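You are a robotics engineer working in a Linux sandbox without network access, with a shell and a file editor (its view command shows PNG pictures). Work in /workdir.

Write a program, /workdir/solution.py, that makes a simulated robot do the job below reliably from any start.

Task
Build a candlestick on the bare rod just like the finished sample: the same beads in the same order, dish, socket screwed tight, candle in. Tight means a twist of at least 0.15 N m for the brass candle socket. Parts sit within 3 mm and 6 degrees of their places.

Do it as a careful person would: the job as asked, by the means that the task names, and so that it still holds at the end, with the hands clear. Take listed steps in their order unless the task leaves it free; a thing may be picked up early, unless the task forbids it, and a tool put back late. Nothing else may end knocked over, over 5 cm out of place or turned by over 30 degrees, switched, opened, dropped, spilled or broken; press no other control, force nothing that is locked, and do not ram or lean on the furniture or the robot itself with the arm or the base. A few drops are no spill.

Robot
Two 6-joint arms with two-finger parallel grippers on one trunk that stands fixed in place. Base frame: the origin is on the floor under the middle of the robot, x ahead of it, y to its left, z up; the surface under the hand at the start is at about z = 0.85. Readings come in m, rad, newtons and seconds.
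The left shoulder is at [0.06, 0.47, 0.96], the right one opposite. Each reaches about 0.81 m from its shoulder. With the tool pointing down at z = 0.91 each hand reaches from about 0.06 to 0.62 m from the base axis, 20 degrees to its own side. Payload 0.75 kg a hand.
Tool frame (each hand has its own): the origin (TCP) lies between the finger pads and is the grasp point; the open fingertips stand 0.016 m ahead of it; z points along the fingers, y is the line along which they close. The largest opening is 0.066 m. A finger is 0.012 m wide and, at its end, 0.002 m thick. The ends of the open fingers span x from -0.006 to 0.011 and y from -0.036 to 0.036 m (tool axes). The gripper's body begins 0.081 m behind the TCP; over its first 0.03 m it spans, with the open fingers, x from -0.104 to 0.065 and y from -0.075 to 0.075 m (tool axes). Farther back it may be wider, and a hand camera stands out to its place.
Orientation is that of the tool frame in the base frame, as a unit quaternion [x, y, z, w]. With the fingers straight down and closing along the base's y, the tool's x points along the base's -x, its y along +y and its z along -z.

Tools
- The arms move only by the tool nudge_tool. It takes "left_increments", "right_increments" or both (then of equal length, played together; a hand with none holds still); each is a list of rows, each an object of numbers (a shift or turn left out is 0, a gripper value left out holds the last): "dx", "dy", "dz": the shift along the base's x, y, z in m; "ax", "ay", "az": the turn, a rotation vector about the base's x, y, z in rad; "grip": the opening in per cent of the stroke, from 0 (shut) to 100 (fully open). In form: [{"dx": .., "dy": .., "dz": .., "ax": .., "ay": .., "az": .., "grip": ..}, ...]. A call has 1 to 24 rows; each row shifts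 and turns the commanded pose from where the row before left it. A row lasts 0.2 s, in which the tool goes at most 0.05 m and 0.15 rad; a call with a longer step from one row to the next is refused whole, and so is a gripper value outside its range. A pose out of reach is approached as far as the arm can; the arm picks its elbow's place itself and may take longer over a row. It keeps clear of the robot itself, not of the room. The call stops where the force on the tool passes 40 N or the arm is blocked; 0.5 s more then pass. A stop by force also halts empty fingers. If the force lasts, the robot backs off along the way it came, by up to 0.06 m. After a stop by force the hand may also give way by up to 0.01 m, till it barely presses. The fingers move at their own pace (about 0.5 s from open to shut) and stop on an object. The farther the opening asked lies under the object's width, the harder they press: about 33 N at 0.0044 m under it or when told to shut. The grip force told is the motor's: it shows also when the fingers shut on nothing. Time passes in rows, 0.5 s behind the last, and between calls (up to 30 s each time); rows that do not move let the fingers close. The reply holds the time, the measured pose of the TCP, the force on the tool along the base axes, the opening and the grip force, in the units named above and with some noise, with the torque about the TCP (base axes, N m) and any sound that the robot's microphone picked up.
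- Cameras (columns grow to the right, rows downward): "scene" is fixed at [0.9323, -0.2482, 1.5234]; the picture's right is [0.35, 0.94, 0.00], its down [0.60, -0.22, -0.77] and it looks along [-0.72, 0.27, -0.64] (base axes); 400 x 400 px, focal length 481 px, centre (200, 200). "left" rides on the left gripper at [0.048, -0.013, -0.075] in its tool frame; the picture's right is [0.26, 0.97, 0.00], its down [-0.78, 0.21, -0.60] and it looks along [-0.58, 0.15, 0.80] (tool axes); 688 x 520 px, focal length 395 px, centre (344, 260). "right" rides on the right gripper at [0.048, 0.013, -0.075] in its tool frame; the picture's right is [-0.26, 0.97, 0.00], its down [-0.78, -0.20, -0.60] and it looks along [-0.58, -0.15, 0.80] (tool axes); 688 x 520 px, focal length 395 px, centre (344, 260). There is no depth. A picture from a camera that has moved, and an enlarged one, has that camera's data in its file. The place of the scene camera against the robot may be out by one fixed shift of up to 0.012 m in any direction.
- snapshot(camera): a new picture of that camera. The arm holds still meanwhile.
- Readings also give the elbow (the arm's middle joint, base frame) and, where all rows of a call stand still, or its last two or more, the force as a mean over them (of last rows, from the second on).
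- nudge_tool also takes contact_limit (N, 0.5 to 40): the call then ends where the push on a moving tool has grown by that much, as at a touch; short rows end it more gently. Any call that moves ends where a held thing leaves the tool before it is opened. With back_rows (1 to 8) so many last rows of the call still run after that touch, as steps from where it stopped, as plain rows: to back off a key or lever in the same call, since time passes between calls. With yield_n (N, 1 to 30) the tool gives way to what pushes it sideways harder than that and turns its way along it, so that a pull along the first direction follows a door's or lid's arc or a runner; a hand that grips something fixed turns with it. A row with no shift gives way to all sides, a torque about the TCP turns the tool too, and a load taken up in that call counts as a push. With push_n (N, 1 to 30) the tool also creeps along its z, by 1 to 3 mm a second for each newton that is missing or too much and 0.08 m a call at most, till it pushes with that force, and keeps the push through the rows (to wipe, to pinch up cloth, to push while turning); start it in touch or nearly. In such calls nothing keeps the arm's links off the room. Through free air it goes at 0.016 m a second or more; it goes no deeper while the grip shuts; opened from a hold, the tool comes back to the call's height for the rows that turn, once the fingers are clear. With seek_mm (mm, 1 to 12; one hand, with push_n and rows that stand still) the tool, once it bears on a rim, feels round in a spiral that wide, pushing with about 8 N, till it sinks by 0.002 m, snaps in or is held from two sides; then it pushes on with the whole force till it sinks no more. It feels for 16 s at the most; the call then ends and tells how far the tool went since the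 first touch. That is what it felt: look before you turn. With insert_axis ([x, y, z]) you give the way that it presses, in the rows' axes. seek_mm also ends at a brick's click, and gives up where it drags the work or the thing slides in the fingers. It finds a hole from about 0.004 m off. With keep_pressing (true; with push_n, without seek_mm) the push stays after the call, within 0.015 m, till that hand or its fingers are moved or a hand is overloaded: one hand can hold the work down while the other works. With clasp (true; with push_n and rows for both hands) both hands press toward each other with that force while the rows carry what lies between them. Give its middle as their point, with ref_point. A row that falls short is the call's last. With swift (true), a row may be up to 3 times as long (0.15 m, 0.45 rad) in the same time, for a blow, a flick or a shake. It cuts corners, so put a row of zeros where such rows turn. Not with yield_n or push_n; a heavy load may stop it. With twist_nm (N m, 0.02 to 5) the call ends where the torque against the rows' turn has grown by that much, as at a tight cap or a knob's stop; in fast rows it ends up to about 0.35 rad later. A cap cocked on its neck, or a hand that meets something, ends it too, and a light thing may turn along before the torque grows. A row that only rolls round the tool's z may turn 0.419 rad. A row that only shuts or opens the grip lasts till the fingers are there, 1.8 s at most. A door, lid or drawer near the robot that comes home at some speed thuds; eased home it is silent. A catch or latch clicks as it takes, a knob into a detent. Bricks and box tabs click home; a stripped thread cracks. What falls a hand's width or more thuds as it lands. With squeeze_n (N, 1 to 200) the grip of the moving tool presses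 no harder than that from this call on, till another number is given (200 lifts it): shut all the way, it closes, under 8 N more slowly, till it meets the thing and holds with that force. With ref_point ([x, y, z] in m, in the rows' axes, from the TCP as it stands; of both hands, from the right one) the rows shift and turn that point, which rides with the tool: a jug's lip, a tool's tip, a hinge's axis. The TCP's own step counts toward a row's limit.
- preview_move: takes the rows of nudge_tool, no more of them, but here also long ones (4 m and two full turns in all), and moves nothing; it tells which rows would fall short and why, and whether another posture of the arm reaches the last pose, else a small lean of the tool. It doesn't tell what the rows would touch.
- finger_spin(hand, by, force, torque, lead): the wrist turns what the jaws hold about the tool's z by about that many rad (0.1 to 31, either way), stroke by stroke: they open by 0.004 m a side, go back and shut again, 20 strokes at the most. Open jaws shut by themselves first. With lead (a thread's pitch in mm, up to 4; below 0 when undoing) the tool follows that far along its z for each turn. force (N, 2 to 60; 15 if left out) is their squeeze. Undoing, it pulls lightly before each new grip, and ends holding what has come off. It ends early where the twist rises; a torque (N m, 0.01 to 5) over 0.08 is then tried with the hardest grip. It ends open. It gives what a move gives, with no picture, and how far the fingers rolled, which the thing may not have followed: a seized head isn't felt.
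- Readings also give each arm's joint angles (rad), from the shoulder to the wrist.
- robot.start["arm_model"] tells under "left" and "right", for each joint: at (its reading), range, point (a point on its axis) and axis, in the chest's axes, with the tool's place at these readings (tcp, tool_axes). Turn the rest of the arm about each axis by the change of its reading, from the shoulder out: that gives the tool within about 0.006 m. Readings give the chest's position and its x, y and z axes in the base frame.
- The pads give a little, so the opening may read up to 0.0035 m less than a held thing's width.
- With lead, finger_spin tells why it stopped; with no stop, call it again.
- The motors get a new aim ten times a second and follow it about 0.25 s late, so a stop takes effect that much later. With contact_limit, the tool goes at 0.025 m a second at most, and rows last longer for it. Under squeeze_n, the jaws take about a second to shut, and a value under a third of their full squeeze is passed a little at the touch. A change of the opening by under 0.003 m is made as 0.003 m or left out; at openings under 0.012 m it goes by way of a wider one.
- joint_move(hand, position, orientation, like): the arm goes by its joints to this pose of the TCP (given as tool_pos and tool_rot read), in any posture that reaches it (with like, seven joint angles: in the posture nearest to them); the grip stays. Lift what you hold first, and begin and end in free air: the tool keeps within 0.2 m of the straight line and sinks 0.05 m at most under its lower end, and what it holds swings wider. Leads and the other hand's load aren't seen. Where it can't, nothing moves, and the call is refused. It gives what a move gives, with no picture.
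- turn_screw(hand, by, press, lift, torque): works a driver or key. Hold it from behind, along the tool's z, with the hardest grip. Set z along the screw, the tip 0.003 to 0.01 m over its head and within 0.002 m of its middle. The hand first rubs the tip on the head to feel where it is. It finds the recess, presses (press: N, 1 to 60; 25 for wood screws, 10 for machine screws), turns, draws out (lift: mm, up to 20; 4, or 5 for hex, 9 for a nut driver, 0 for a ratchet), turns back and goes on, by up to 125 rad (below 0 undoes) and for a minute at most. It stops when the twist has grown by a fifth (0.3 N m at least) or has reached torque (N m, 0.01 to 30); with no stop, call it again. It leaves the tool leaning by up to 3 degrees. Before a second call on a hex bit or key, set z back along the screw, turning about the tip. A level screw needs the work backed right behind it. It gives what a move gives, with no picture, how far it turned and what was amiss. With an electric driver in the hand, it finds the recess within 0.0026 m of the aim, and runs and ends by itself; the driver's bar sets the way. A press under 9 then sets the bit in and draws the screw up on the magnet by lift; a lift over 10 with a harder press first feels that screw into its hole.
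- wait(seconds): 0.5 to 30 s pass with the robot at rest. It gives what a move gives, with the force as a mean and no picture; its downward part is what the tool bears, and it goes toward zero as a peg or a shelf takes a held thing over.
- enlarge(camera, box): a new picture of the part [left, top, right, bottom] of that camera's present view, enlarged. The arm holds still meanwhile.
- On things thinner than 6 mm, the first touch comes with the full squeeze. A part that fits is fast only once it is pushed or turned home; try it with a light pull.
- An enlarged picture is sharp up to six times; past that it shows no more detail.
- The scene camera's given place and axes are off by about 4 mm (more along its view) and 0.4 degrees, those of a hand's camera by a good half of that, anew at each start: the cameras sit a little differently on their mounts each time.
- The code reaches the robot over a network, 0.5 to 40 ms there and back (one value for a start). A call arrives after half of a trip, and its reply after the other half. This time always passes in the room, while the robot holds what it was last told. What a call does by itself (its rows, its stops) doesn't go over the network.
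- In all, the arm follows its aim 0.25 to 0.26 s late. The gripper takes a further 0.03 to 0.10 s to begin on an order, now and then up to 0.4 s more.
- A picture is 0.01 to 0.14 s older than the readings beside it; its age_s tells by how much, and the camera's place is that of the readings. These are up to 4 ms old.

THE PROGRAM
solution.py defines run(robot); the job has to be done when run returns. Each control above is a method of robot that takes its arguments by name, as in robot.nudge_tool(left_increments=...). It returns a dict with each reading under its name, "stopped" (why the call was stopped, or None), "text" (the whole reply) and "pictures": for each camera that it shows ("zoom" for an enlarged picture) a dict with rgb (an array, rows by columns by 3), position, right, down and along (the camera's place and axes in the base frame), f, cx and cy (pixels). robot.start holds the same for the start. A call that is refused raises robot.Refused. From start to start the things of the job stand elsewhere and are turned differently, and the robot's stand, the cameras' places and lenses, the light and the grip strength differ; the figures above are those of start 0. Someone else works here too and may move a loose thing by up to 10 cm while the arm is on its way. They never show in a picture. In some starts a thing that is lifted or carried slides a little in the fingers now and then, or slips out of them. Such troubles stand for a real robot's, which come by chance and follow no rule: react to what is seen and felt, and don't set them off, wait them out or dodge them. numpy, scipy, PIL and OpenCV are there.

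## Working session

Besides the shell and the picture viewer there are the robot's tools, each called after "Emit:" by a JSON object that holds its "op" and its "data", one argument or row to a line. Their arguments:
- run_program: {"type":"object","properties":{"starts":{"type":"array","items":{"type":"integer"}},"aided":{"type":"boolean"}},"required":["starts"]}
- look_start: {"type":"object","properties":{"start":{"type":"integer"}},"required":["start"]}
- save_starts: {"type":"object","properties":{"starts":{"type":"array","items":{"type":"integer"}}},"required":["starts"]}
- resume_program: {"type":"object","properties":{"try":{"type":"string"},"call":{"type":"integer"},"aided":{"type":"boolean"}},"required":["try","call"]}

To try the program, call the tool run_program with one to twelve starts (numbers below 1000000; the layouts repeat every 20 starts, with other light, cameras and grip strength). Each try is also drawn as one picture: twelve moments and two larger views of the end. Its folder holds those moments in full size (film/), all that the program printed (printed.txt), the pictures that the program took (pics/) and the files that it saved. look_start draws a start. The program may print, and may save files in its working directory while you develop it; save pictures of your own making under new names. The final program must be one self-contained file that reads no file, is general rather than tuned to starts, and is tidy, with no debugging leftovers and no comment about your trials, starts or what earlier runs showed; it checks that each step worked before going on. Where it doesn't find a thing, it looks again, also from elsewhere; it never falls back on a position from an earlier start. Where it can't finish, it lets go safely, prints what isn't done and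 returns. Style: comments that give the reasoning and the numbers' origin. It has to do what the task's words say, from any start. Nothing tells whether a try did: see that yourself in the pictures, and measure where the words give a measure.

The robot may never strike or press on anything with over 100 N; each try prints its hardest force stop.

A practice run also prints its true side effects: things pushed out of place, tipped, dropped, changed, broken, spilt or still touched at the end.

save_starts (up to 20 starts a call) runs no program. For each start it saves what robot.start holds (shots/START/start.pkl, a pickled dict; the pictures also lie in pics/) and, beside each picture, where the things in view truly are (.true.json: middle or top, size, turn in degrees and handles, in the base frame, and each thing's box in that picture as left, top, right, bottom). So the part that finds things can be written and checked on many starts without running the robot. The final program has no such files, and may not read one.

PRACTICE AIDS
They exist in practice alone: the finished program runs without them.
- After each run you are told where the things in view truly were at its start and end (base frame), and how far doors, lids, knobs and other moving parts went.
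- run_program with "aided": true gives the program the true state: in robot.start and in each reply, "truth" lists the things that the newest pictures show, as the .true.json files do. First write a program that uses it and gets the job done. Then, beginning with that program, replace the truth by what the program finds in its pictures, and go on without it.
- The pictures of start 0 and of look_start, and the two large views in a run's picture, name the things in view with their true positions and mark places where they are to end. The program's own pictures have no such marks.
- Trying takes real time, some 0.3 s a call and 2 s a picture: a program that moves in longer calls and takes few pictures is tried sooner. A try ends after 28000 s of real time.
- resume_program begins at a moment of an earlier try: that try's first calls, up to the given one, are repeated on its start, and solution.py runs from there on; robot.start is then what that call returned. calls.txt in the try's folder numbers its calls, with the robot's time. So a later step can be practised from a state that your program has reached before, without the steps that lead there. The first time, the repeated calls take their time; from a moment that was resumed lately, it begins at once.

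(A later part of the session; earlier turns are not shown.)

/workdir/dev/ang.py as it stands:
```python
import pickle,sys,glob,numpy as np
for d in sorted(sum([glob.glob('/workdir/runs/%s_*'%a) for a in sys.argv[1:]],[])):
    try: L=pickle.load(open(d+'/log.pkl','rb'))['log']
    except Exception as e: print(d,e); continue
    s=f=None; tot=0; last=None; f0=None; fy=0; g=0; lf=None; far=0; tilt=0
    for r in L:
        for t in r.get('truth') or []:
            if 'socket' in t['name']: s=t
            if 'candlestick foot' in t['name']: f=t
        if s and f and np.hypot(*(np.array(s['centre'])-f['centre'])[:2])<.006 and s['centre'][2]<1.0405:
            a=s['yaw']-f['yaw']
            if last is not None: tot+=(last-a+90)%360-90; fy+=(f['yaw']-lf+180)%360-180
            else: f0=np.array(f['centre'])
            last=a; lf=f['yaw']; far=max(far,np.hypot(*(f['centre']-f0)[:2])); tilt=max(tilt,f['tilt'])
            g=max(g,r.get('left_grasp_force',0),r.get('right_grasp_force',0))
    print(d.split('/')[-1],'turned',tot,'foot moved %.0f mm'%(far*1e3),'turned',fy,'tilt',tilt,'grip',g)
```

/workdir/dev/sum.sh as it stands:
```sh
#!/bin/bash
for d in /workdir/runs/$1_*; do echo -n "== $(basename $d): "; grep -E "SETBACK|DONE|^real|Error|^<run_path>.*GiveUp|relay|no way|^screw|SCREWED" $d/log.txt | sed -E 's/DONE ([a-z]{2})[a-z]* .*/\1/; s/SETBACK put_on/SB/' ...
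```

Emit:
{"op": "run_program", "data": {
  "starts": [4,18,1,3,12,15],
  "aided": true
}}

```text
start 4: the program ran to its end; ended at 1193 s after 966 calls; force stops 0; side effects: none; picture: runs/026_start4/film.png
truly, at the start (base frame, m): candlestick foot middle [0.32, -0.03, 0.939], turned -97.0 degrees; teal cone bead middle [0.312, -0.348, 0.86], turned -11.0 degrees; yellow ball bead middle [0.274, 0.245, 0.863], turned 101.0 degrees; purple ring bead middle [0.471, -0.152, 0.857], turned -83.0 degrees; pink drum bead middle [0.379, 0.116, 0.861], turned 168.0 degrees; black disc bead middle [0.279, -0.136, 0.856], turned -93.0 degrees; orange spindle bead middle [0.292, 0.091, 0.86], turned -97.0 degrees; green ball bead middle [0.267, -0.213, 0.863], turned -6.0 degrees; grey drip dish middle [0.446, 0.101, 0.854], turned -4.0 degrees; cream candle middle [0.295, -0.274, 0.89], turned -43.0 degrees; brass candle socket middle [0.405, -0.297, 0.865], turned 151.0 degrees; blue ball bead middle [0.356, -0.13, 0.863], turned -90.0 degrees; finished sample candlestick middle [0.404, 0.215, 0.98], turned -75.0 degrees; red ring bead middle [0.452, -0.02, 0.857], turned -90.0 degrees; candle block middle [0.438, -0.22, 0.862], turned -90.0 degrees; clean paper cup middle [0.55, -0.05, 0.892], turned -80.0 degrees
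truly, at the end (base frame, m): candlestick foot middle [0.311, -0.06, 0.939], turned -133.0 degrees; teal cone bead middle [0.311, -0.06, 0.884], turned -32.0 degrees; yellow ball bead middle [0.31, -0.06, 0.907], turned 22.0 degrees; purple ring bead middle [0.311, -0.06, 0.927], turned -116.0 degrees; pink drum bead middle [0.311, -0.059, 0.945], turned 56.0 degrees; black disc bead middle [0.311, -0.059, 0.962], turned -69.0 degrees; orange spindle bead middle [0.311, -0.06, 0.978], turned -110.0 degrees; green ball bead middle [0.311, -0.06, 1.001], turned 8.0 degrees; grey drip dish middle [0.31, -0.06, 1.018], turned -75.0 degrees; cream candle middle [0.311, -0.06, 1.07], turned -58.0 degrees; brass candle socket middle [0.311, -0.06, 1.033], turned 53.0 degrees; finished sample candlestick middle [0.404, 0.215, 0.98], turned -75.0 degrees; candle block middle [0.438, -0.22, 0.862], turned -90.0 degrees; blue ball bead middle [0.356, -0.13, 0.863], turned -90.0 degrees; scale tare button middle [0.544, -0.285, 0.869], slid to -0.0 (shut 0.0, open 0.002); clean paper cup middle [0.54, 0.235, 0.892], turned -95.0 degrees
truly, parts that move: scale tare button slides from 0 (shut) to 2 (open) mm: -0 at the start, -0 to -0 on the way, -0 at the end

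start 18: the program ran to its end; ended at 1326 s after 1097 calls; force stops 0; side effects: none; picture: runs/026_start18/film.png
truly, at the start (base frame, m): candlestick foot middle [0.395, -0.02, 0.939], turned -90.0 degrees; teal cone bead middle [0.353, -0.244, 0.86], turned 18.0 degrees; yellow ball bead middle [0.31, -0.012, 0.863], turned -113.0 degrees; purple ring bead middle [0.48, -0.126, 0.857], turned 170.0 degrees; pink drum bead middle [0.314, 0.169, 0.861], turned 22.0 degrees; black disc bead middle [0.346, -0.118, 0.856], turned -105.0 degrees; orange spindle bead middle [0.379, 0.092, 0.86], turned 43.0 degrees; green ball bead middle [0.459, -0.299, 0.863], turned -41.0 degrees; grey drip dish middle [0.482, 0.108, 0.855], turned -94.0 degrees; cream candle middle [0.387, -0.317, 0.89], turned 171.0 degrees; brass candle socket middle [0.42, -0.212, 0.865], turned 38.0 degrees; blue ball bead middle [0.406, -0.13, 0.863], turned -90.0 degrees; finished sample candlestick middle [0.444, 0.211, 0.98], turned -82.0 degrees; red ring bead middle [0.502, -0.02, 0.857], turned -90.0 degrees; candle block middle [0.488, -0.22, 0.862], turned -90.0 degrees; clean paper cup middle [0.6, -0.05, 0.892], turned -80.0 degrees
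truly, at the end (base frame, m): candlestick foot middle [0.396, -0.045, 0.939], turned -119.0 degrees; teal cone bead middle [0.396, -0.045, 0.884], turned 65.0 degrees; yellow ball bead middle [0.397, -0.046, 0.907], turned -177.0 degrees; purple ring bead middle [0.396, -0.045, 0.927], turned 178.0 degrees; pink drum bead middle [0.396, -0.046, 0.945], turned -57.0 degrees; black disc bead middle [0.396, -0.045, 0.962], turned -91.0 degrees; orange spindle bead middle [0.396, -0.045, 0.978], turned -28.0 degrees; green ball bead middle [0.396, -0.045, 1.001], turned -93.0 degrees; grey drip dish middle [0.396, -0.046, 1.018], turned -156.0 degrees; cream candle middle [0.397, -0.045, 1.07], turned -122.0 degrees; brass candle socket middle [0.396, -0.045, 1.033], turned 31.0 degrees; finished sample candlestick middle [0.444, 0.211, 0.98], turned -82.0 degrees; candle block middle [0.488, -0.22, 0.862], turned -90.0 degrees; blue ball bead middle [0.406, -0.13, 0.863], turned -90.0 degrees
truly, parts that move: scale tare button slides from 0 (shut) to 2 (open) mm: -0 at the start, -0 to -0 on the way, -0 at the end
Not confirmed: the socket may not be tight: only 0.11 N m are sure.

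start 1: the program ran to its end; ended at 950 s after 784 calls; force stops 0; side effects: none; picture: runs/026_start1/film.png
truly, at the start (base frame, m): candlestick foot middle [0.335, 0.068, 0.939], turned -91.0 degrees; teal cone bead middle [0.429, -0.205, 0.86], turned -75.0 degrees; yellow ball bead middle [0.258, 0.221, 0.863], turned 102.0 degrees; purple ring bead middle [0.44, -0.031, 0.857], turned -84.0 degrees; pink drum bead middle [0.295, 0.29, 0.861], turned 147.0 degrees; black disc bead middle [0.288, -0.03, 0.856], turned -90.0 degrees; orange spindle bead middle [0.325, 0.162, 0.86], turned -95.0 degrees; green ball bead middle [0.378, -0.103, 0.863], turned -4.0 degrees; grey drip dish middle [0.433, 0.18, 0.855], turned -115.0 degrees; cream candle middle [0.282, -0.189, 0.89], turned 110.0 degrees; brass candle socket middle [0.332, -0.234, 0.865], turned 13.0 degrees; blue ball bead middle [0.356, -0.03, 0.863], turned -90.0 degrees; finished sample candlestick middle [0.419, 0.311, 0.98], turned -76.0 degrees; candle block middle [0.438, -0.12, 0.862], turned -90.0 degrees; red ring bead middle [0.452, 0.08, 0.857], turned -90.0 degrees; clean paper cup middle [0.55, 0.05, 0.892], turned -80.0 degrees
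truly, at the end (base frame, m): candlestick foot middle [0.337, 0.068, 0.939], turned -92.0 degrees; teal cone bead middle [0.337, 0.068, 0.884], turned -94.0 degrees; yellow ball bead middle [0.337, 0.069, 0.907], turned 80.0 degrees; purple ring bead middle [0.336, 0.069, 0.927], turned -98.0 degrees; pink drum bead middle [0.337, 0.069, 0.945], turned 67.0 degrees; black disc bead middle [0.336, 0.069, 0.962], turned -56.0 degrees; orange spindle bead middle [0.337, 0.069, 0.978], turned -68.0 degrees; green ball bead middle [0.336, 0.069, 1.001], turned 43.0 degrees; grey drip dish middle [0.336, 0.069, 1.018], turned -171.0 degrees; cream candle middle [0.337, 0.068, 1.07], turned 128.0 degrees; brass candle socket middle [0.337, 0.068, 1.033], turned -49.0 degrees; finished sample candlestick middle [0.419, 0.311, 0.98], turned -76.0 degrees; clean paper cup middle [0.54, 0.335, 0.892], turned -95.0 degrees; candle block middle [0.438, -0.12, 0.862], turned -90.0 degrees; clean paper cup middle [0.55, 0.24, 0.892], turned -40.0 degrees
truly, parts that move: scale tare button slides from 0 (shut) to 2 (open) mm: -0 at the start, -0 to -0 on the way, -0 at the end

start 3: the program ran to its end; ended at 1017 s after 805 calls; force stops 0; side effects: none; picture: runs/026_start3/film.png
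truly, at the start (base frame, m): candlestick foot middle [0.447, -0.078, 0.939], turned -95.0 degrees; teal cone bead middle [0.366, -0.271, 0.86], turned -92.0 degrees; yellow ball bead middle [0.405, 0.023, 0.863], turned -86.0 degrees; purple ring bead middle [0.546, -0.136, 0.857], turned -89.0 degrees; pink drum bead middle [0.383, 0.195, 0.861], turned -56.0 degrees; black disc bead middle [0.363, -0.181, 0.856], turned -87.0 degrees; orange spindle bead middle [0.382, 0.104, 0.86], turned 94.0 degrees; green ball bead middle [0.475, -0.38, 0.863], turned 102.0 degrees; grey drip dish middle [0.488, 0.035, 0.855], turned -103.0 degrees; cream candle middle [0.452, -0.246, 0.89], turned -72.0 degrees; brass candle socket middle [0.543, -0.413, 0.865], turned -52.0 degrees; blue ball bead middle [0.456, -0.18, 0.863], turned -90.0 degrees; finished sample candlestick middle [0.498, 0.14, 0.98], turned -87.0 degrees; candle block middle [0.538, -0.27, 0.862], turned -90.0 degrees; red ring bead middle [0.552, -0.07, 0.857], turned -90.0 degrees; clean paper cup middle [0.65, -0.1, 0.892], turned -80.0 degrees
truly, at the end (base frame, m): candlestick foot middle [0.448, -0.082, 0.939], turned -97.0 degrees; teal cone bead middle [0.448, -0.082, 0.884], turned -109.0 degrees; yellow ball bead middle [0.447, -0.082, 0.907], turned -56.0 degrees; purple ring bead middle [0.448, -0.082, 0.927], turned -108.0 degrees; pink drum bead middle [0.448, -0.082, 0.945], turned -46.0 degrees; black disc bead middle [0.448, -0.082, 0.962], turned -46.0 degrees; orange spindle bead middle [0.448, -0.081, 0.978], turned 75.0 degrees; green ball bead middle [0.448, -0.081, 1.001], turned 93.0 degrees; grey drip dish middle [0.448, -0.081, 1.018], turned 8.0 degrees; cream candle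 middle [0.448, -0.081, 1.07], turned -91.0 degrees; brass candle socket middle [0.448, -0.082, 1.033], turned -95.0 degrees; blue ball bead middle [0.456, -0.18, 0.863], turned -90.0 degrees; candle block middle [0.538, -0.27, 0.862], turned -90.0 degrees; finished sample candlestick middle [0.498, 0.14, 0.98], turned -87.0 degrees
truly, parts that move: scale tare button slides from 0 (shut) to 2 (open) mm: -0 at the start, -0 to -0 on the way, -0 at the end

start 12: the program ran to its end; ended at 941 s after 740 calls; force stops 0; side effects: none; picture: runs/026_start12/film.png
truly, at the start (base frame, m): candlestick foot middle [0.338, -0.023, 0.939], turned -91.0 degrees; teal cone bead middle [0.295, -0.207, 0.86], turned 75.0 degrees; yellow ball bead middle [0.242, -0.06, 0.863], turned -91.0 degrees; purple ring bead middle [0.442, -0.136, 0.857], turned -89.0 degrees; pink drum bead middle [0.282, 0.209, 0.861], turned -26.0 degrees; black disc bead middle [0.278, -0.131, 0.856], turned -95.0 degrees; orange spindle bead middle [0.272, 0.125, 0.86], turned -58.0 degrees; green ball bead middle [0.363, -0.241, 0.863], turned -29.0 degrees; grey drip dish middle [0.377, 0.089, 0.854], turned -58.0 degrees; cream candle middle [0.345, -0.358, 0.89], turned 115.0 degrees; brass candle socket middle [0.448, -0.335, 0.865], turned 158.0 degrees; blue ball bead middle [0.356, -0.13, 0.863], turned -90.0 degrees; finished sample candlestick middle [0.41, 0.208, 0.98], turned -75.0 degrees; red ring bead middle [0.452, -0.02, 0.857], turned -90.0 degrees; candle block middle [0.438, -0.22, 0.862], turned -90.0 degrees; clean paper cup middle [0.54, 0.045, 0.892], turned -125.0 degrees
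truly, at the end (base frame, m): candlestick foot middle [0.337, -0.029, 0.939], turned -99.0 degrees; teal cone bead middle [0.337, -0.03, 0.884], turned 96.0 degrees; yellow ball bead middle [0.337, -0.029, 0.907], turned -96.0 degrees; purple ring bead middle [0.337, -0.03, 0.927], turned -140.0 degrees; pink drum bead middle [0.337, -0.029, 0.945], turned -97.0 degrees; black disc bead middle [0.337, -0.029, 0.962], turned -118.0 degrees; orange spindle bead middle [0.337, -0.029, 0.978], turned -69.0 degrees; green ball bead middle [0.337, -0.029, 1.001], turned 26.0 degrees; grey drip dish middle [0.337, -0.03, 1.018], turned -92.0 degrees; cream candle middle [0.337, -0.029, 1.07], turned 116.0 degrees; brass candle socket middle [0.337, -0.029, 1.033], turned 97.0 degrees; finished sample candlestick middle [0.41, 0.208, 0.98], turned -75.0 degrees; candle block middle [0.438, -0.22, 0.862], turned -90.0 degrees; blue ball bead middle [0.356, -0.13, 0.863], turned -90.0 degrees; scale tare button middle [0.544, -0.285, 0.869], slid to -0.0 (shut 0.0, open 0.002); clean paper cup middle [0.54, 0.235, 0.892], turned -95.0 degrees
truly, parts that move: scale tare button slides from 0 (shut) to 2 (open) mm: -0 at the start, -0 to -0 on the way, -0 at the end

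start 15: the program ran to its end; ended at 951 s after 774 calls; force stops 0; side effects: none; picture: runs/026_start15/film.png
truly, at the start (base frame, m): candlestick foot middle [0.346, -0.037, 0.939], turned -90.0 degrees; teal cone bead middle [0.359, -0.215, 0.86], turned -2.0 degrees; yellow ball bead middle [0.242, 0.091, 0.863], turned -104.0 degrees; purple ring bead middle [0.444, -0.11, 0.857], turned -88.0 degrees; pink drum bead middle [0.271, 0.176, 0.861], turned -119.0 degrees; black disc bead middle [0.25, -0.006, 0.856], turned 87.0 degrees; orange spindle bead middle [0.309, 0.096, 0.86], turned -83.0 degrees; green ball bead middle [0.287, -0.203, 0.863], turned 97.0 degrees; grey drip dish middle [0.409, 0.089, 0.855], turned -110.0 degrees; cream candle middle [0.268, -0.148, 0.89], turned -34.0 degrees; brass candle socket middle [0.339, -0.333, 0.865], turned 165.0 degrees; finished sample candlestick middle [0.38, 0.207, 0.98], turned -73.0 degrees; blue ball bead middle [0.356, -0.13, 0.863], turned -90.0 degrees; candle block middle [0.438, -0.22, 0.862], turned -90.0 degrees; red ring bead middle [0.452, -0.02, 0.857], turned -90.0 degrees; clean paper cup middle [0.54, 0.045, 0.892], turned -125.0 degrees
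truly, at the end (base frame, m): candlestick foot middle [0.344, -0.044, 0.939], turned -93.0 degrees; teal cone bead middle [0.343, -0.044, 0.884], turned 54.0 degrees; yellow ball bead middle [0.343, -0.045, 0.907], turned -116.0 degrees; purple ring bead middle [0.343, -0.044, 0.927], turned -78.0 degrees; pink drum bead middle [0.343, -0.045, 0.945], turned -119.0 degrees; black disc bead middle [0.343, -0.045, 0.962], turned 56.0 degrees; orange spindle bead middle [0.343, -0.045, 0.978], turned -74.0 degrees; green ball bead middle [0.343, -0.045, 1.001], turned 56.0 degrees; grey drip dish middle [0.344, -0.045, 1.018], turned -165.0 degrees; cream candle middle [0.344, -0.044, 1.07], turned -42.0 degrees; brass candle socket middle [0.344, -0.044, 1.033], turned 114.0 degrees; finished sample candlestick middle [0.38, 0.207, 0.98], turned -73.0 degrees; candle block middle [0.438, -0.22, 0.862], turned -90.0 degrees; blue ball bead middle [0.356, -0.13, 0.863], turned -90.0 degrees; scale tare button middle [0.544, -0.285, 0.869], slid to -0.0 (shut 0.0, open 0.002); clean paper cup middle [0.54, 0.235, 0.892], turned -95.0 degrees
truly, parts that move: scale tare button slides from 0 (shut) to 2 (open) mm: -0 at the start, -0 to -0 on the way, -0 at the end
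```

```bash
cd /workdir; python3 dev/ang.py 026; dev/sum.sh 026 | cut -c1-400; for s in 4 18; do echo == $s; grep -E '^  (twist|end)' runs/026_start$s/log.txt | paste - - | sed 's/twist\/Fz//; s/  */ /g' | cut -c1-230; done
```

```text
026_start1 turned 2200.0 foot moved 2 mm turned -1.0 tilt 0 grip 24.7
026_start12 turned 2192.0 foot moved 6 mm turned -8.0 tilt 1 grip 28.8
026_start15 turned 2195.0 foot moved 8 mm turned -3.0 tilt 1 grip 28.9
026_start18 turned 2199.0 foot moved 26 mm turned -29.0 tilt 1 grip 21.8
026_start3 turned 2205.0 foot moved 4 mm turned -2.0 tilt 0 grip 33.8
026_start4 turned 2211.0 foot moved 31 mm turned -36.0 tilt 1 grip 22.1
== 026_start1: te;ye;pu;pi;bl;or;gr;di;screw left tilt 0.00 1.4 -1.4;SCREWED proofs 2 most 0.169 strained 4 level 0.0;so;ca;real 2124 s cpu 26;

== 026_start12: te;ye;pu;pi;bl;or;gr;di;screw right tilt 0.30 1.3 -1.3;SCREWED proofs 2 most 0.173 strained 3 level 0.0;so;ca;real 2034 s cpu 25;

== 026_start15: te;ye;pu;pi;bl;SB ('orange',) stopped in row 1 (right hand): the held thing left the tool; the commanded pose is now the measured one 270;or;gr;di;screw right tilt 0.30 1.4 -1.4;SCREWED proofs 2 most 0.174 strained 4 level 0.2;so;ca;real 2015 s cpu 25;

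== 026_start18: te;ye;pu;pi;bl;or;gr;di;screw right tilt 0.45 1.0 -1.0;SCREWED proofs 0 most 0.086 strained 11 level 4.9;SB ('socket',) the socket doesn't go down 619;screw right tilt 0.45 1.1 -1.1;SCREWED proofs 0 most 0.114 strained 11 level 0.0;so;ca;real 2984 s cpu 27;

Not confirmed: the socket may not be tight: only 0.11 N m are sure.
== 026_start3: te;ye;pu;pi;bl;or;gr;di;screw right tilt 0.45 1.1 -1.1;SCREWED proofs 2 most 0.189 strained 7 level 0.0;so;ca;real 2219 s cpu 27;

== 026_start4: te;ye;pu;pi;bl;or;gr;di;screw right tilt 0.00 1.4 -1.4;SCREWED proofs 0 most 0.159 strained 11 level 0.0;so;ca;real 2667 s cpu 26;

== 4
 -2 2 1 0 1 2 2 6 0 | 2 -2 -2 1 2 2 1 1 -2 sure 0.000 	 end [-1. -2. 7.1] Fz -2 T 0.00 w 47.9 [0.32, -0.031, 1.039] -96.0 0 155.0
 4 4 0 4 2 2 -2 -1 1 | 0 10 4 15 15 1 14 14 4 sure -0.007 	 end [ 0.4 0.1 -2.7] Fz 4 T 0.04 w 26.9 [0.32, -0.032, 1.038] -97.0 0 356.0
 2 1 2 4 -0 1 2 2 -1 | 10 5 10 5 6 5 14 6 5 sure -0.013 	 end [-0.6 -0.2 -5. ] Fz 5 T 0.02 w 26.9 [0.32, -0.033, 1.038] -98.0 0 194.0
 1 -1 4 4 1 2 1 -1 1 | 6 15 7 5 8 3 12 15 1 sure -0.012 	 end [-0.8 0.7 -4.5] Fz 1 T 0.04 w 26.6 [0.32, -0.033, 1.037] -98.0 0 34.0
 4 -2 -1 3 -3 5 -0 0 1 | 4 15 12 11 -0 -0 3 1 -0 sure -0.022 	 end [ 0.5 0.9 -2.4] Fz -0 T 0.04 w 26.9 [0.319, -0.033, 1.037] -97.0 0 234.0
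 0 2 2 3 -3 -0 -1 -2 -2 | 5 2 -0 0 2 11 1 1 2 sure -0.024 	 end [ 0.5 0.1 -1.4] Fz 2 T 0.01 w 26.9 [0.319, -0.033, 1.036] -98.0 0 74.0
 0 2 3 3 -2 1 2 -1 -3 | 2 0 1 8 -0 2 -1 0 0 sure -0.019 	 end [-0.4 0.3 1.2] Fz 0 T 0.00 w 26.6 [0.319, -0.034, 1.036] -98.0 0 274.0
 1 -4 -0 -1 0 1 1 0 2 | 8 14 3 4 8 2 3 2 6 sure -0.026 	 end [-0.4 0.5 -0.4] Fz 6 T 0.05 w 26.9 [0.319, -0.034, 1.035] -98.0 0 115.0
 3 2 0 -1 -1 -2 -3 1 1 | 1 1 8 3 -0 -1 -1 3 -1 sure -0.027 	 end [-0.9 0.1 0.5] Fz -1 T 0.04 w 26.9 [0.319, -0.035, 1.035] -99.0 0 314.0
 -0 -0 5 -2 -2 4 -1 -3 3 | 6 6 8 4 1 -0 12 1 1 sure -0.023 	 end [-1.8 -1.4 -2.1] Fz 1 T 0.06 w 26.6 [0.319, -0.036, 1.035] -100.0 0 156.0
 4 -4 3 2 -4 -3 -3 2 -1 | 14 8 8 0 7 3 15 0 1 sure -0.027 slipped	 end [ 0.1 0.8 -5.3] Fz 1 T 0.02 w 26.9 [0.319, -0.036, 1.034] -101.0 0 0.0
 1 2 -0 -1 1 3 2 -4 2 -0 -1 2 | 0 0 -0 -0 -0 0 -0 0 0 0 -0 0 sure -0.019 	 end [-0.4 -0.5 1.4] Fz 0 T 0.06 w 26.9 [0.318, -0.037, 1.034] -101.0 0 331.0
 2 6 2 1 0 2 3 4 1 | 6 0 14 7 -1 0 1 -0 6 sure -0.004 	 end [ 0.8 0. -1. ] Fz 6 T 0.04 w 26.9 [0.319, -0.037, 1.034] -102.0 0 172.0
 0 -1 -0 1 1 2 -3 1 2 | 9 14 6 3 3 1 4 2 2 sure -0.025 	 end [-0.6 1.1 -1.3] Fz 2 T 0.05 w 26.9 [0.319, -0.038, 1.033] -102.0 0 12.0
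 1 -1 2 -2 5 6 7 13 | 11 2 1 1 1 1 -0 6 sure 0.045 	 end [ 0.1 0.2 -5. ] Fz 6 T 0.16 w 26.6 [0.319, -0.038, 1.033] -103.0 0 232.0
 10 9 0 9 14 15 13 12 13 2 12 17 | -0 -2 -8 1 -0 0 4 -2 4 -6 -1 -1 sure 0.101 	 end [-1. -4.5 0. ] Fz -1 T 0.21 w 26.9 [0.317, -0.043, 1.033] -110.0 0 215.0
 17 17 15 15 12 4 12 11 13 15 13 16 | 6 0 8 -0 1 0 -0 0 2 1 3 3 sure 0.122 	 end [-0.5 -1.6 0.3] Fz 3 T 0.20 w 26.6 [0.317, -0.046, 1.033] -113.0 0 209.0
 13 11 13 16 19 21 21 16 12 15 17 14 | 0 0 -0 -5 0 1 1 0 2 0 2 0 sure 0.159 	 end [ 1.1 -3.5 1.2] Fz 0 T 0.18 w 26.6 [0.316, -0.045, 1.033] -115.0 1 204.0
 15 12 15 16 18 15 16 20 19 19 11 16 | -1 5 6 0 0 1 0 -1 -1 4 1 -1 sure 0.149 	 end [ 1.1 -3.1 0.7] Fz -1 T 0.20 w 26.6 [0.316, -0.047, 1.033] -117.0 0 201.0
 9 11 12 13 13 17 12 14 21 18 19 19 | -2 -3 0 0 -4 -1 -5 2 6 0 0 -0 sure 0.154 	 end [-0.9 2.3 -1.3] Fz -0 T 0.23 w 26.9 [0.316, -0.049, 1.033] -118.0 0 198.0
 14 8 17 16 15 12 15 9 4 3 12 17 | -0 -1 4 0 -1 0 -2 3 -11 -15 -9 -4 sure 0.117 	 end [ 1. -2.5 2.9] Fz -4 T 0.21 w 26.9 [0.315, -0.05, 1.033] -120.0 0 196.0
 11 14 -1 11 10 10 16 13 11 18 16 15 | 3 4 -2 -1 -2 -0 1 -2 1 -3 -1 3 sure 0.117 	 end [ 0.2 -1.9 0.5] Fz 3 T 0.19 w 26.9 [0.315, -0.052, 1.033] -122.0 0 193.0
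 9 15 9 23 17 17 8 5 10 13 0 11 | 0 1 -2 2 2 1 1 -4 0 0 -7 0 sure 0.150 	 end [-0.6 -2.9 0.7] Fz 0 T 0.15 w 26.6 [0.314, -0.056, 1.033] -127.0 0 191.0
 8 6 18 16 10 15 16 17 9 15 17 22 | 2 1 2 -0 -1 -4 -4 1 1 0 0 4 sure 0.138 	 end [-0.4 -2.2 3. ] Fz 4 T 0.26 w 26.6 [0.311, -0.054, 1.034] -131.0 1 190.0
 3 17 19 15 13 18 15 17 21 21 15 10 | -5 0 -0 0 1 1 0 0 -1 -0 1 -4 sure 0.155 	 end [-0.2 -3.2 0.9] Fz -4 T 0.14 w 26.6 [0.31, -0.058, 1.033] -134.0 1 187.0
== 18
 5 -1 2 3 2 5 6 | 4 1 2 -2 -3 -5 -5 sure 0.000 	 end [ 0.2 1.6 -1.5] Fz -5 T 0.06 w 47.9 [0.395, -0.02, 1.039] -90.0 0 127.0
 11 | 7 sure 0.026 	 end [ 0. -0. -1.1] Fz 7 T 0.13 w 26.5 [0.395, -0.02, 1.039] -90.0 0 111.0
 7 9 7 8 7 5 9 5 8 7 10 4 | 5 5 4 4 4 2 5 4 3 3 3 3 sure 0.049 	 end [ 0.3 0.3 -1.6] Fz 3 T 0.06 w 26.9 [0.395, -0.02, 1.038] -90.0 0 82.0
 7 8 9 7 11 11 9 6 6 7 2 8 | 6 6 6 6 3 3 5 6 5 6 -0 5 sure 0.057 	 end [-0.4 -0.4 0.5] Fz 5 T 0.10 w 26.9 [0.395, -0.021, 1.038] -90.0 0 55.0
 6 8 6 8 7 9 10 6 10 4 10 0 | 5 5 5 5 5 5 5 6 4 4 4 5 sure 0.051 	 end [ 0.1 0.7 -0.6] Fz 5 T 0.02 w 26.5 [0.395, -0.02, 1.038] -90.0 0 27.0
 11 11 8 11 12 9 15 14 6 8 7 6 | 6 6 6 6 6 6 5 5 6 5 3 4 sure 0.086 	 end [-0.7 -1.4 0.1] Fz 4 T 0.08 w 26.5 [0.395, -0.022, 1.038] -91.0 0 0.0
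 6 7 9 7 10 7 6 7 10 7 7 7 | 5 4 6 3 6 5 6 5 5 5 4 5 sure 0.051 	 end [-0.8 -2.7 -0.7] Fz 5 T 0.09 w 26.9 [0.394, -0.024, 1.038] -93.0 0 334.0
 2 7 6 7 6 8 3 10 5 6 7 4 | 6 6 6 6 5 5 5 4 6 4 4 5 sure 0.038 	 end [-0.2 -0.4 0.8] Fz 5 T 0.06 w 26.9 [0.395, -0.024, 1.038] -94.0 0 306.0
 6 9 5 10 6 7 4 8 3 7 4 6 | 5 6 5 5 4 5 5 5 3 5 5 5 sure 0.039 	 end [0.6 1.5 0.3] Fz 5 T 0.08 w 26.5 [0.395, -0.024, 1.038] -94.0 0 278.0
 12 8 6 7 10 5 7 8 9 9 8 5 | 6 6 5 5 6 2 3 5 4 5 3 5 sure 0.056 	 end [-1. -2.7 -1.1] Fz 5 T 0.07 w 26.5 [0.394, -0.026, 1.038] -96.0 0 252.0
 7 11 6 8 12 9 9 9 7 7 7 6 | 4 5 5 5 5 5 6 5 5 6 4 4 sure 0.060 	 end [-1.1 -2.3 -0.4] Fz 4 T 0.08 w 26.5 [0.394, -0.028, 1.038] -98.0 0 226.0
 4 8 7 9 14 7 8 4 8 4 7 6 | 5 5 5 5 5 5 4 5 4 4 4 5 sure 0.056 	 end [-0.1 0.2 -0.3] Fz 5 T 0.08 w 26.5 [0.395, -0.028, 1.038] -99.0 0 199.0
 9 6 5 2 7 7 10 | 3 3 4 -3 -3 -4 -6 sure 0.000 	 end [0.8 0.6 2. ] Fz -6 T 0.10 w 47.6 [0.395, -0.028, 1.038] -99.0 0 199.0
 3 0 -0 1 1 -1 -1 | 7 8 6 3 1 -1 -1 sure -0.027 	 end [-0. -0.7 -2. ] Fz -1 T 0.08 w 26.5 [0.395, -0.028, 1.037] -99.0 0 73.0
 7 1 -1 -1 -4 1 1 | 8 7 7 1 1 1 1 sure -0.014 	 end [-0.8 0.1 0.4] Fz 1 T 0.09 w 26.5 [0.395, -0.028, 1.037] -99.0 0 308.0
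 -4 -1 -0 3 -3 -2 -0 | 8 8 8 2 1 1 0 sure -0.040 	 end [ 1.4 -1.3 -3. ] Fz 0 T 0.08 w 26.2 [0.395, -0.029, 1.037] -100.0 0 182.0
 3 2 -2 -5 -1 -2 1 | 7 7 7 2 2 1 0 sure -0.037 	 end [-0.1 0. -2.1] Fz 0 T 0.09 w 26.9 [0.395, -0.029, 1.036] -100.0 0 56.0
 0 2 -0 -3 2 0 1 | 7 7 6 2 2 1 -0 sure -0.028 	 end [-1. -1.3 -1.6] Fz -0 T 0.09 w 26.9 [0.395, -0.031, 1.036] -102.0 0 294.0
 2 4 2 2 -1 2 0 | 8 7 7 2 1 1 -1 sure -0.016 	 end [-0.2 -1.1 -1.4] Fz -1 T 0.08 w 26.5 [0.396, -0.032, 1.036] -104.0 0 170.0
 3 -1 -9 1 1 0 -1 | 8 8 5 1 1 1 1 sure -0.039 	 end [-1.7 -0.1 -3.4] Fz 1 T 0.07 w 26.9 [0.395, -0.033, 1.035] -104.0 0 45.0
 1 1 1 1 4 3 1 | 6 7 6 1 -0 0 0 sure -0.015 	 end [-0.7 -0.7 -1.6] Fz 0 T 0.09 w 26.9 [0.395, -0.034, 1.035] -105.0 0 282.0
 -4 -0 -1 2 0 -0 -2 | 6 6 4 1 -0 -1 0 sure -0.037 	 end [-0. 0. -0.3] Fz 0 T 0.06 w 26.9 [0.396, -0.034, 1.035] -106.0 0 157.0
 3 -1 1 -1 -2 -0 -2 | 8 8 7 2 2 2 0 sure -0.034 	 end [-1. -0.6 -2.3] Fz 0 T 0.06 w 26.9 [0.396, -0.035, 1.034] -107.0 0 32.0
 1 2 -2 3 3 2 2 | 7 8 6 2 2 1 -1 sure -0.014 	 end [-0.7 -0.7 -1.9] Fz -1 T 0.10 w 26.9 [0.396, -0.036, 1.034] -108.0 0 268.0
 -2 -1 -1 -4 2 -0 0 | 8 6 6 2 0 0 0 sure -0.040 	 end [ 0.6 0. -0.2] Fz 0 T 0.08 w 26.5 [0.396, -0.036, 1.034] -108.0 0 144.0
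 4 -1 -2 -1 1 -2 -1 | 8 7 6 4 1 1 -0 sure -0.034 	 end [-1. -0.2 -1.3] Fz -0 T 0.07 w 26.9 [0.396, -0.037, 1.033] -109.0 0 19.0
 -1 -1 -1 0 2 3 0 | 8 6 6 2 2 1 -0 sure -0.028 	 end [-0.8 -0.1 -1.3] Fz -0 T 0.08 w 26.9 [0.396, -0.037, 1.033] -109.0 0 256.0
 3 3 3 8 13 | 7 7 6 1 1 sure 0.047 	 end [-1.1 -0.4 -1.1] Fz 1 T 0.19 w 26.9 [0.396, -0.037, 1.033] -110.0 0 178.0
 15 15 11 14 13 17 14 11 12 13 15 12 | 4 6 6 5 5 5 4 5 4 4 4 3 sure 0.114 	 end [-0.2 1.6 0.3] Fz 3 T 0.19 w 26.5 [0.396, -0.037, 1.033] -110.0 0 165.0
 6 6 9 11 10 11 14 8 | 5 6 5 5 5 4 4 4 sure 0.077 slipped	 end [-0. 1.8 0.5] Fz 4 T 0.17 w 26.2 [0.396, -0.037, 1.033] -110.0 0 163.0
 13 8 5 8 10 13 12 14 13 15 11 16 | 6 4 6 6 4 6 4 4 4 5 4 4 sure 0.105 	 end [-0.6 -4.1 -0.3] Fz 4 T 0.23 w 26.9 [0.396, -0.039, 1.033] -113.0 0 161.0
 11 13 14 8 9 7 9 10 9 15 12 12 | 2 5 5 5 6 4 3 4 6 2 3 5 sure 0.086 	 end [-0.4 -1.6 -1.2] Fz 5 T 0.19 w 26.5 [0.396, -0.04, 1.033] -114.0 0 159.0
 11 14 10 12 4 7 | 6 5 5 4 5 3 sure 0.078 slipped	 end [-0.8 2.3 1.4] Fz 3 T 0.16 w 25.8 [0.396, -0.04, 1.033] -114.0 0 157.0
 11 11 11 12 14 1 17 | 4 5 5 5 6 3 6 sure 0.090 slipped	 end [-0.6 2.1 0.7] Fz 6 T 0.26 w 25.8 [0.396, -0.04, 1.033] -114.0 0 156.0
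 10 11 14 14 14 13 0 10 11 11 11 17 | 5 7 4 4 5 6 4 3 5 4 3 5 sure 0.099 	 end [ 0.1 -0.8 0.4] Fz 5 T 0.24 w 26.2 [0.396, -0.044, 1.033] -119.0 0 155.0
 12 13 12 8 10 8 11 12 19 13 | 6 5 5 4 5 5 6 1 4 5 sure 0.110 slipped	 end [-0.9 0.3 -0.7] Fz 5 T 0.22 w 26.2 [0.396, -0.045, 1.033] -120.0 0 153.0
 11 17 7 13 13 11 13 14 13 5 | 6 5 4 4 4 4 3 5 0 4 sure 0.100 slipped	 end [-0.5 1.1 -1.4] Fz 4 T 0.14 w 26.2 [0.396, -0.045, 1.033] -120.0 0 151.0
 10 16 15 9 10 12 9 | 4 3 5 4 5 5 4 sure 0.098 slipped	 end [-1. 3.2 1.2] Fz 4 T 0.18 w 25.8 [0.396, -0.045, 1.033] -120.0 0 150.0
```

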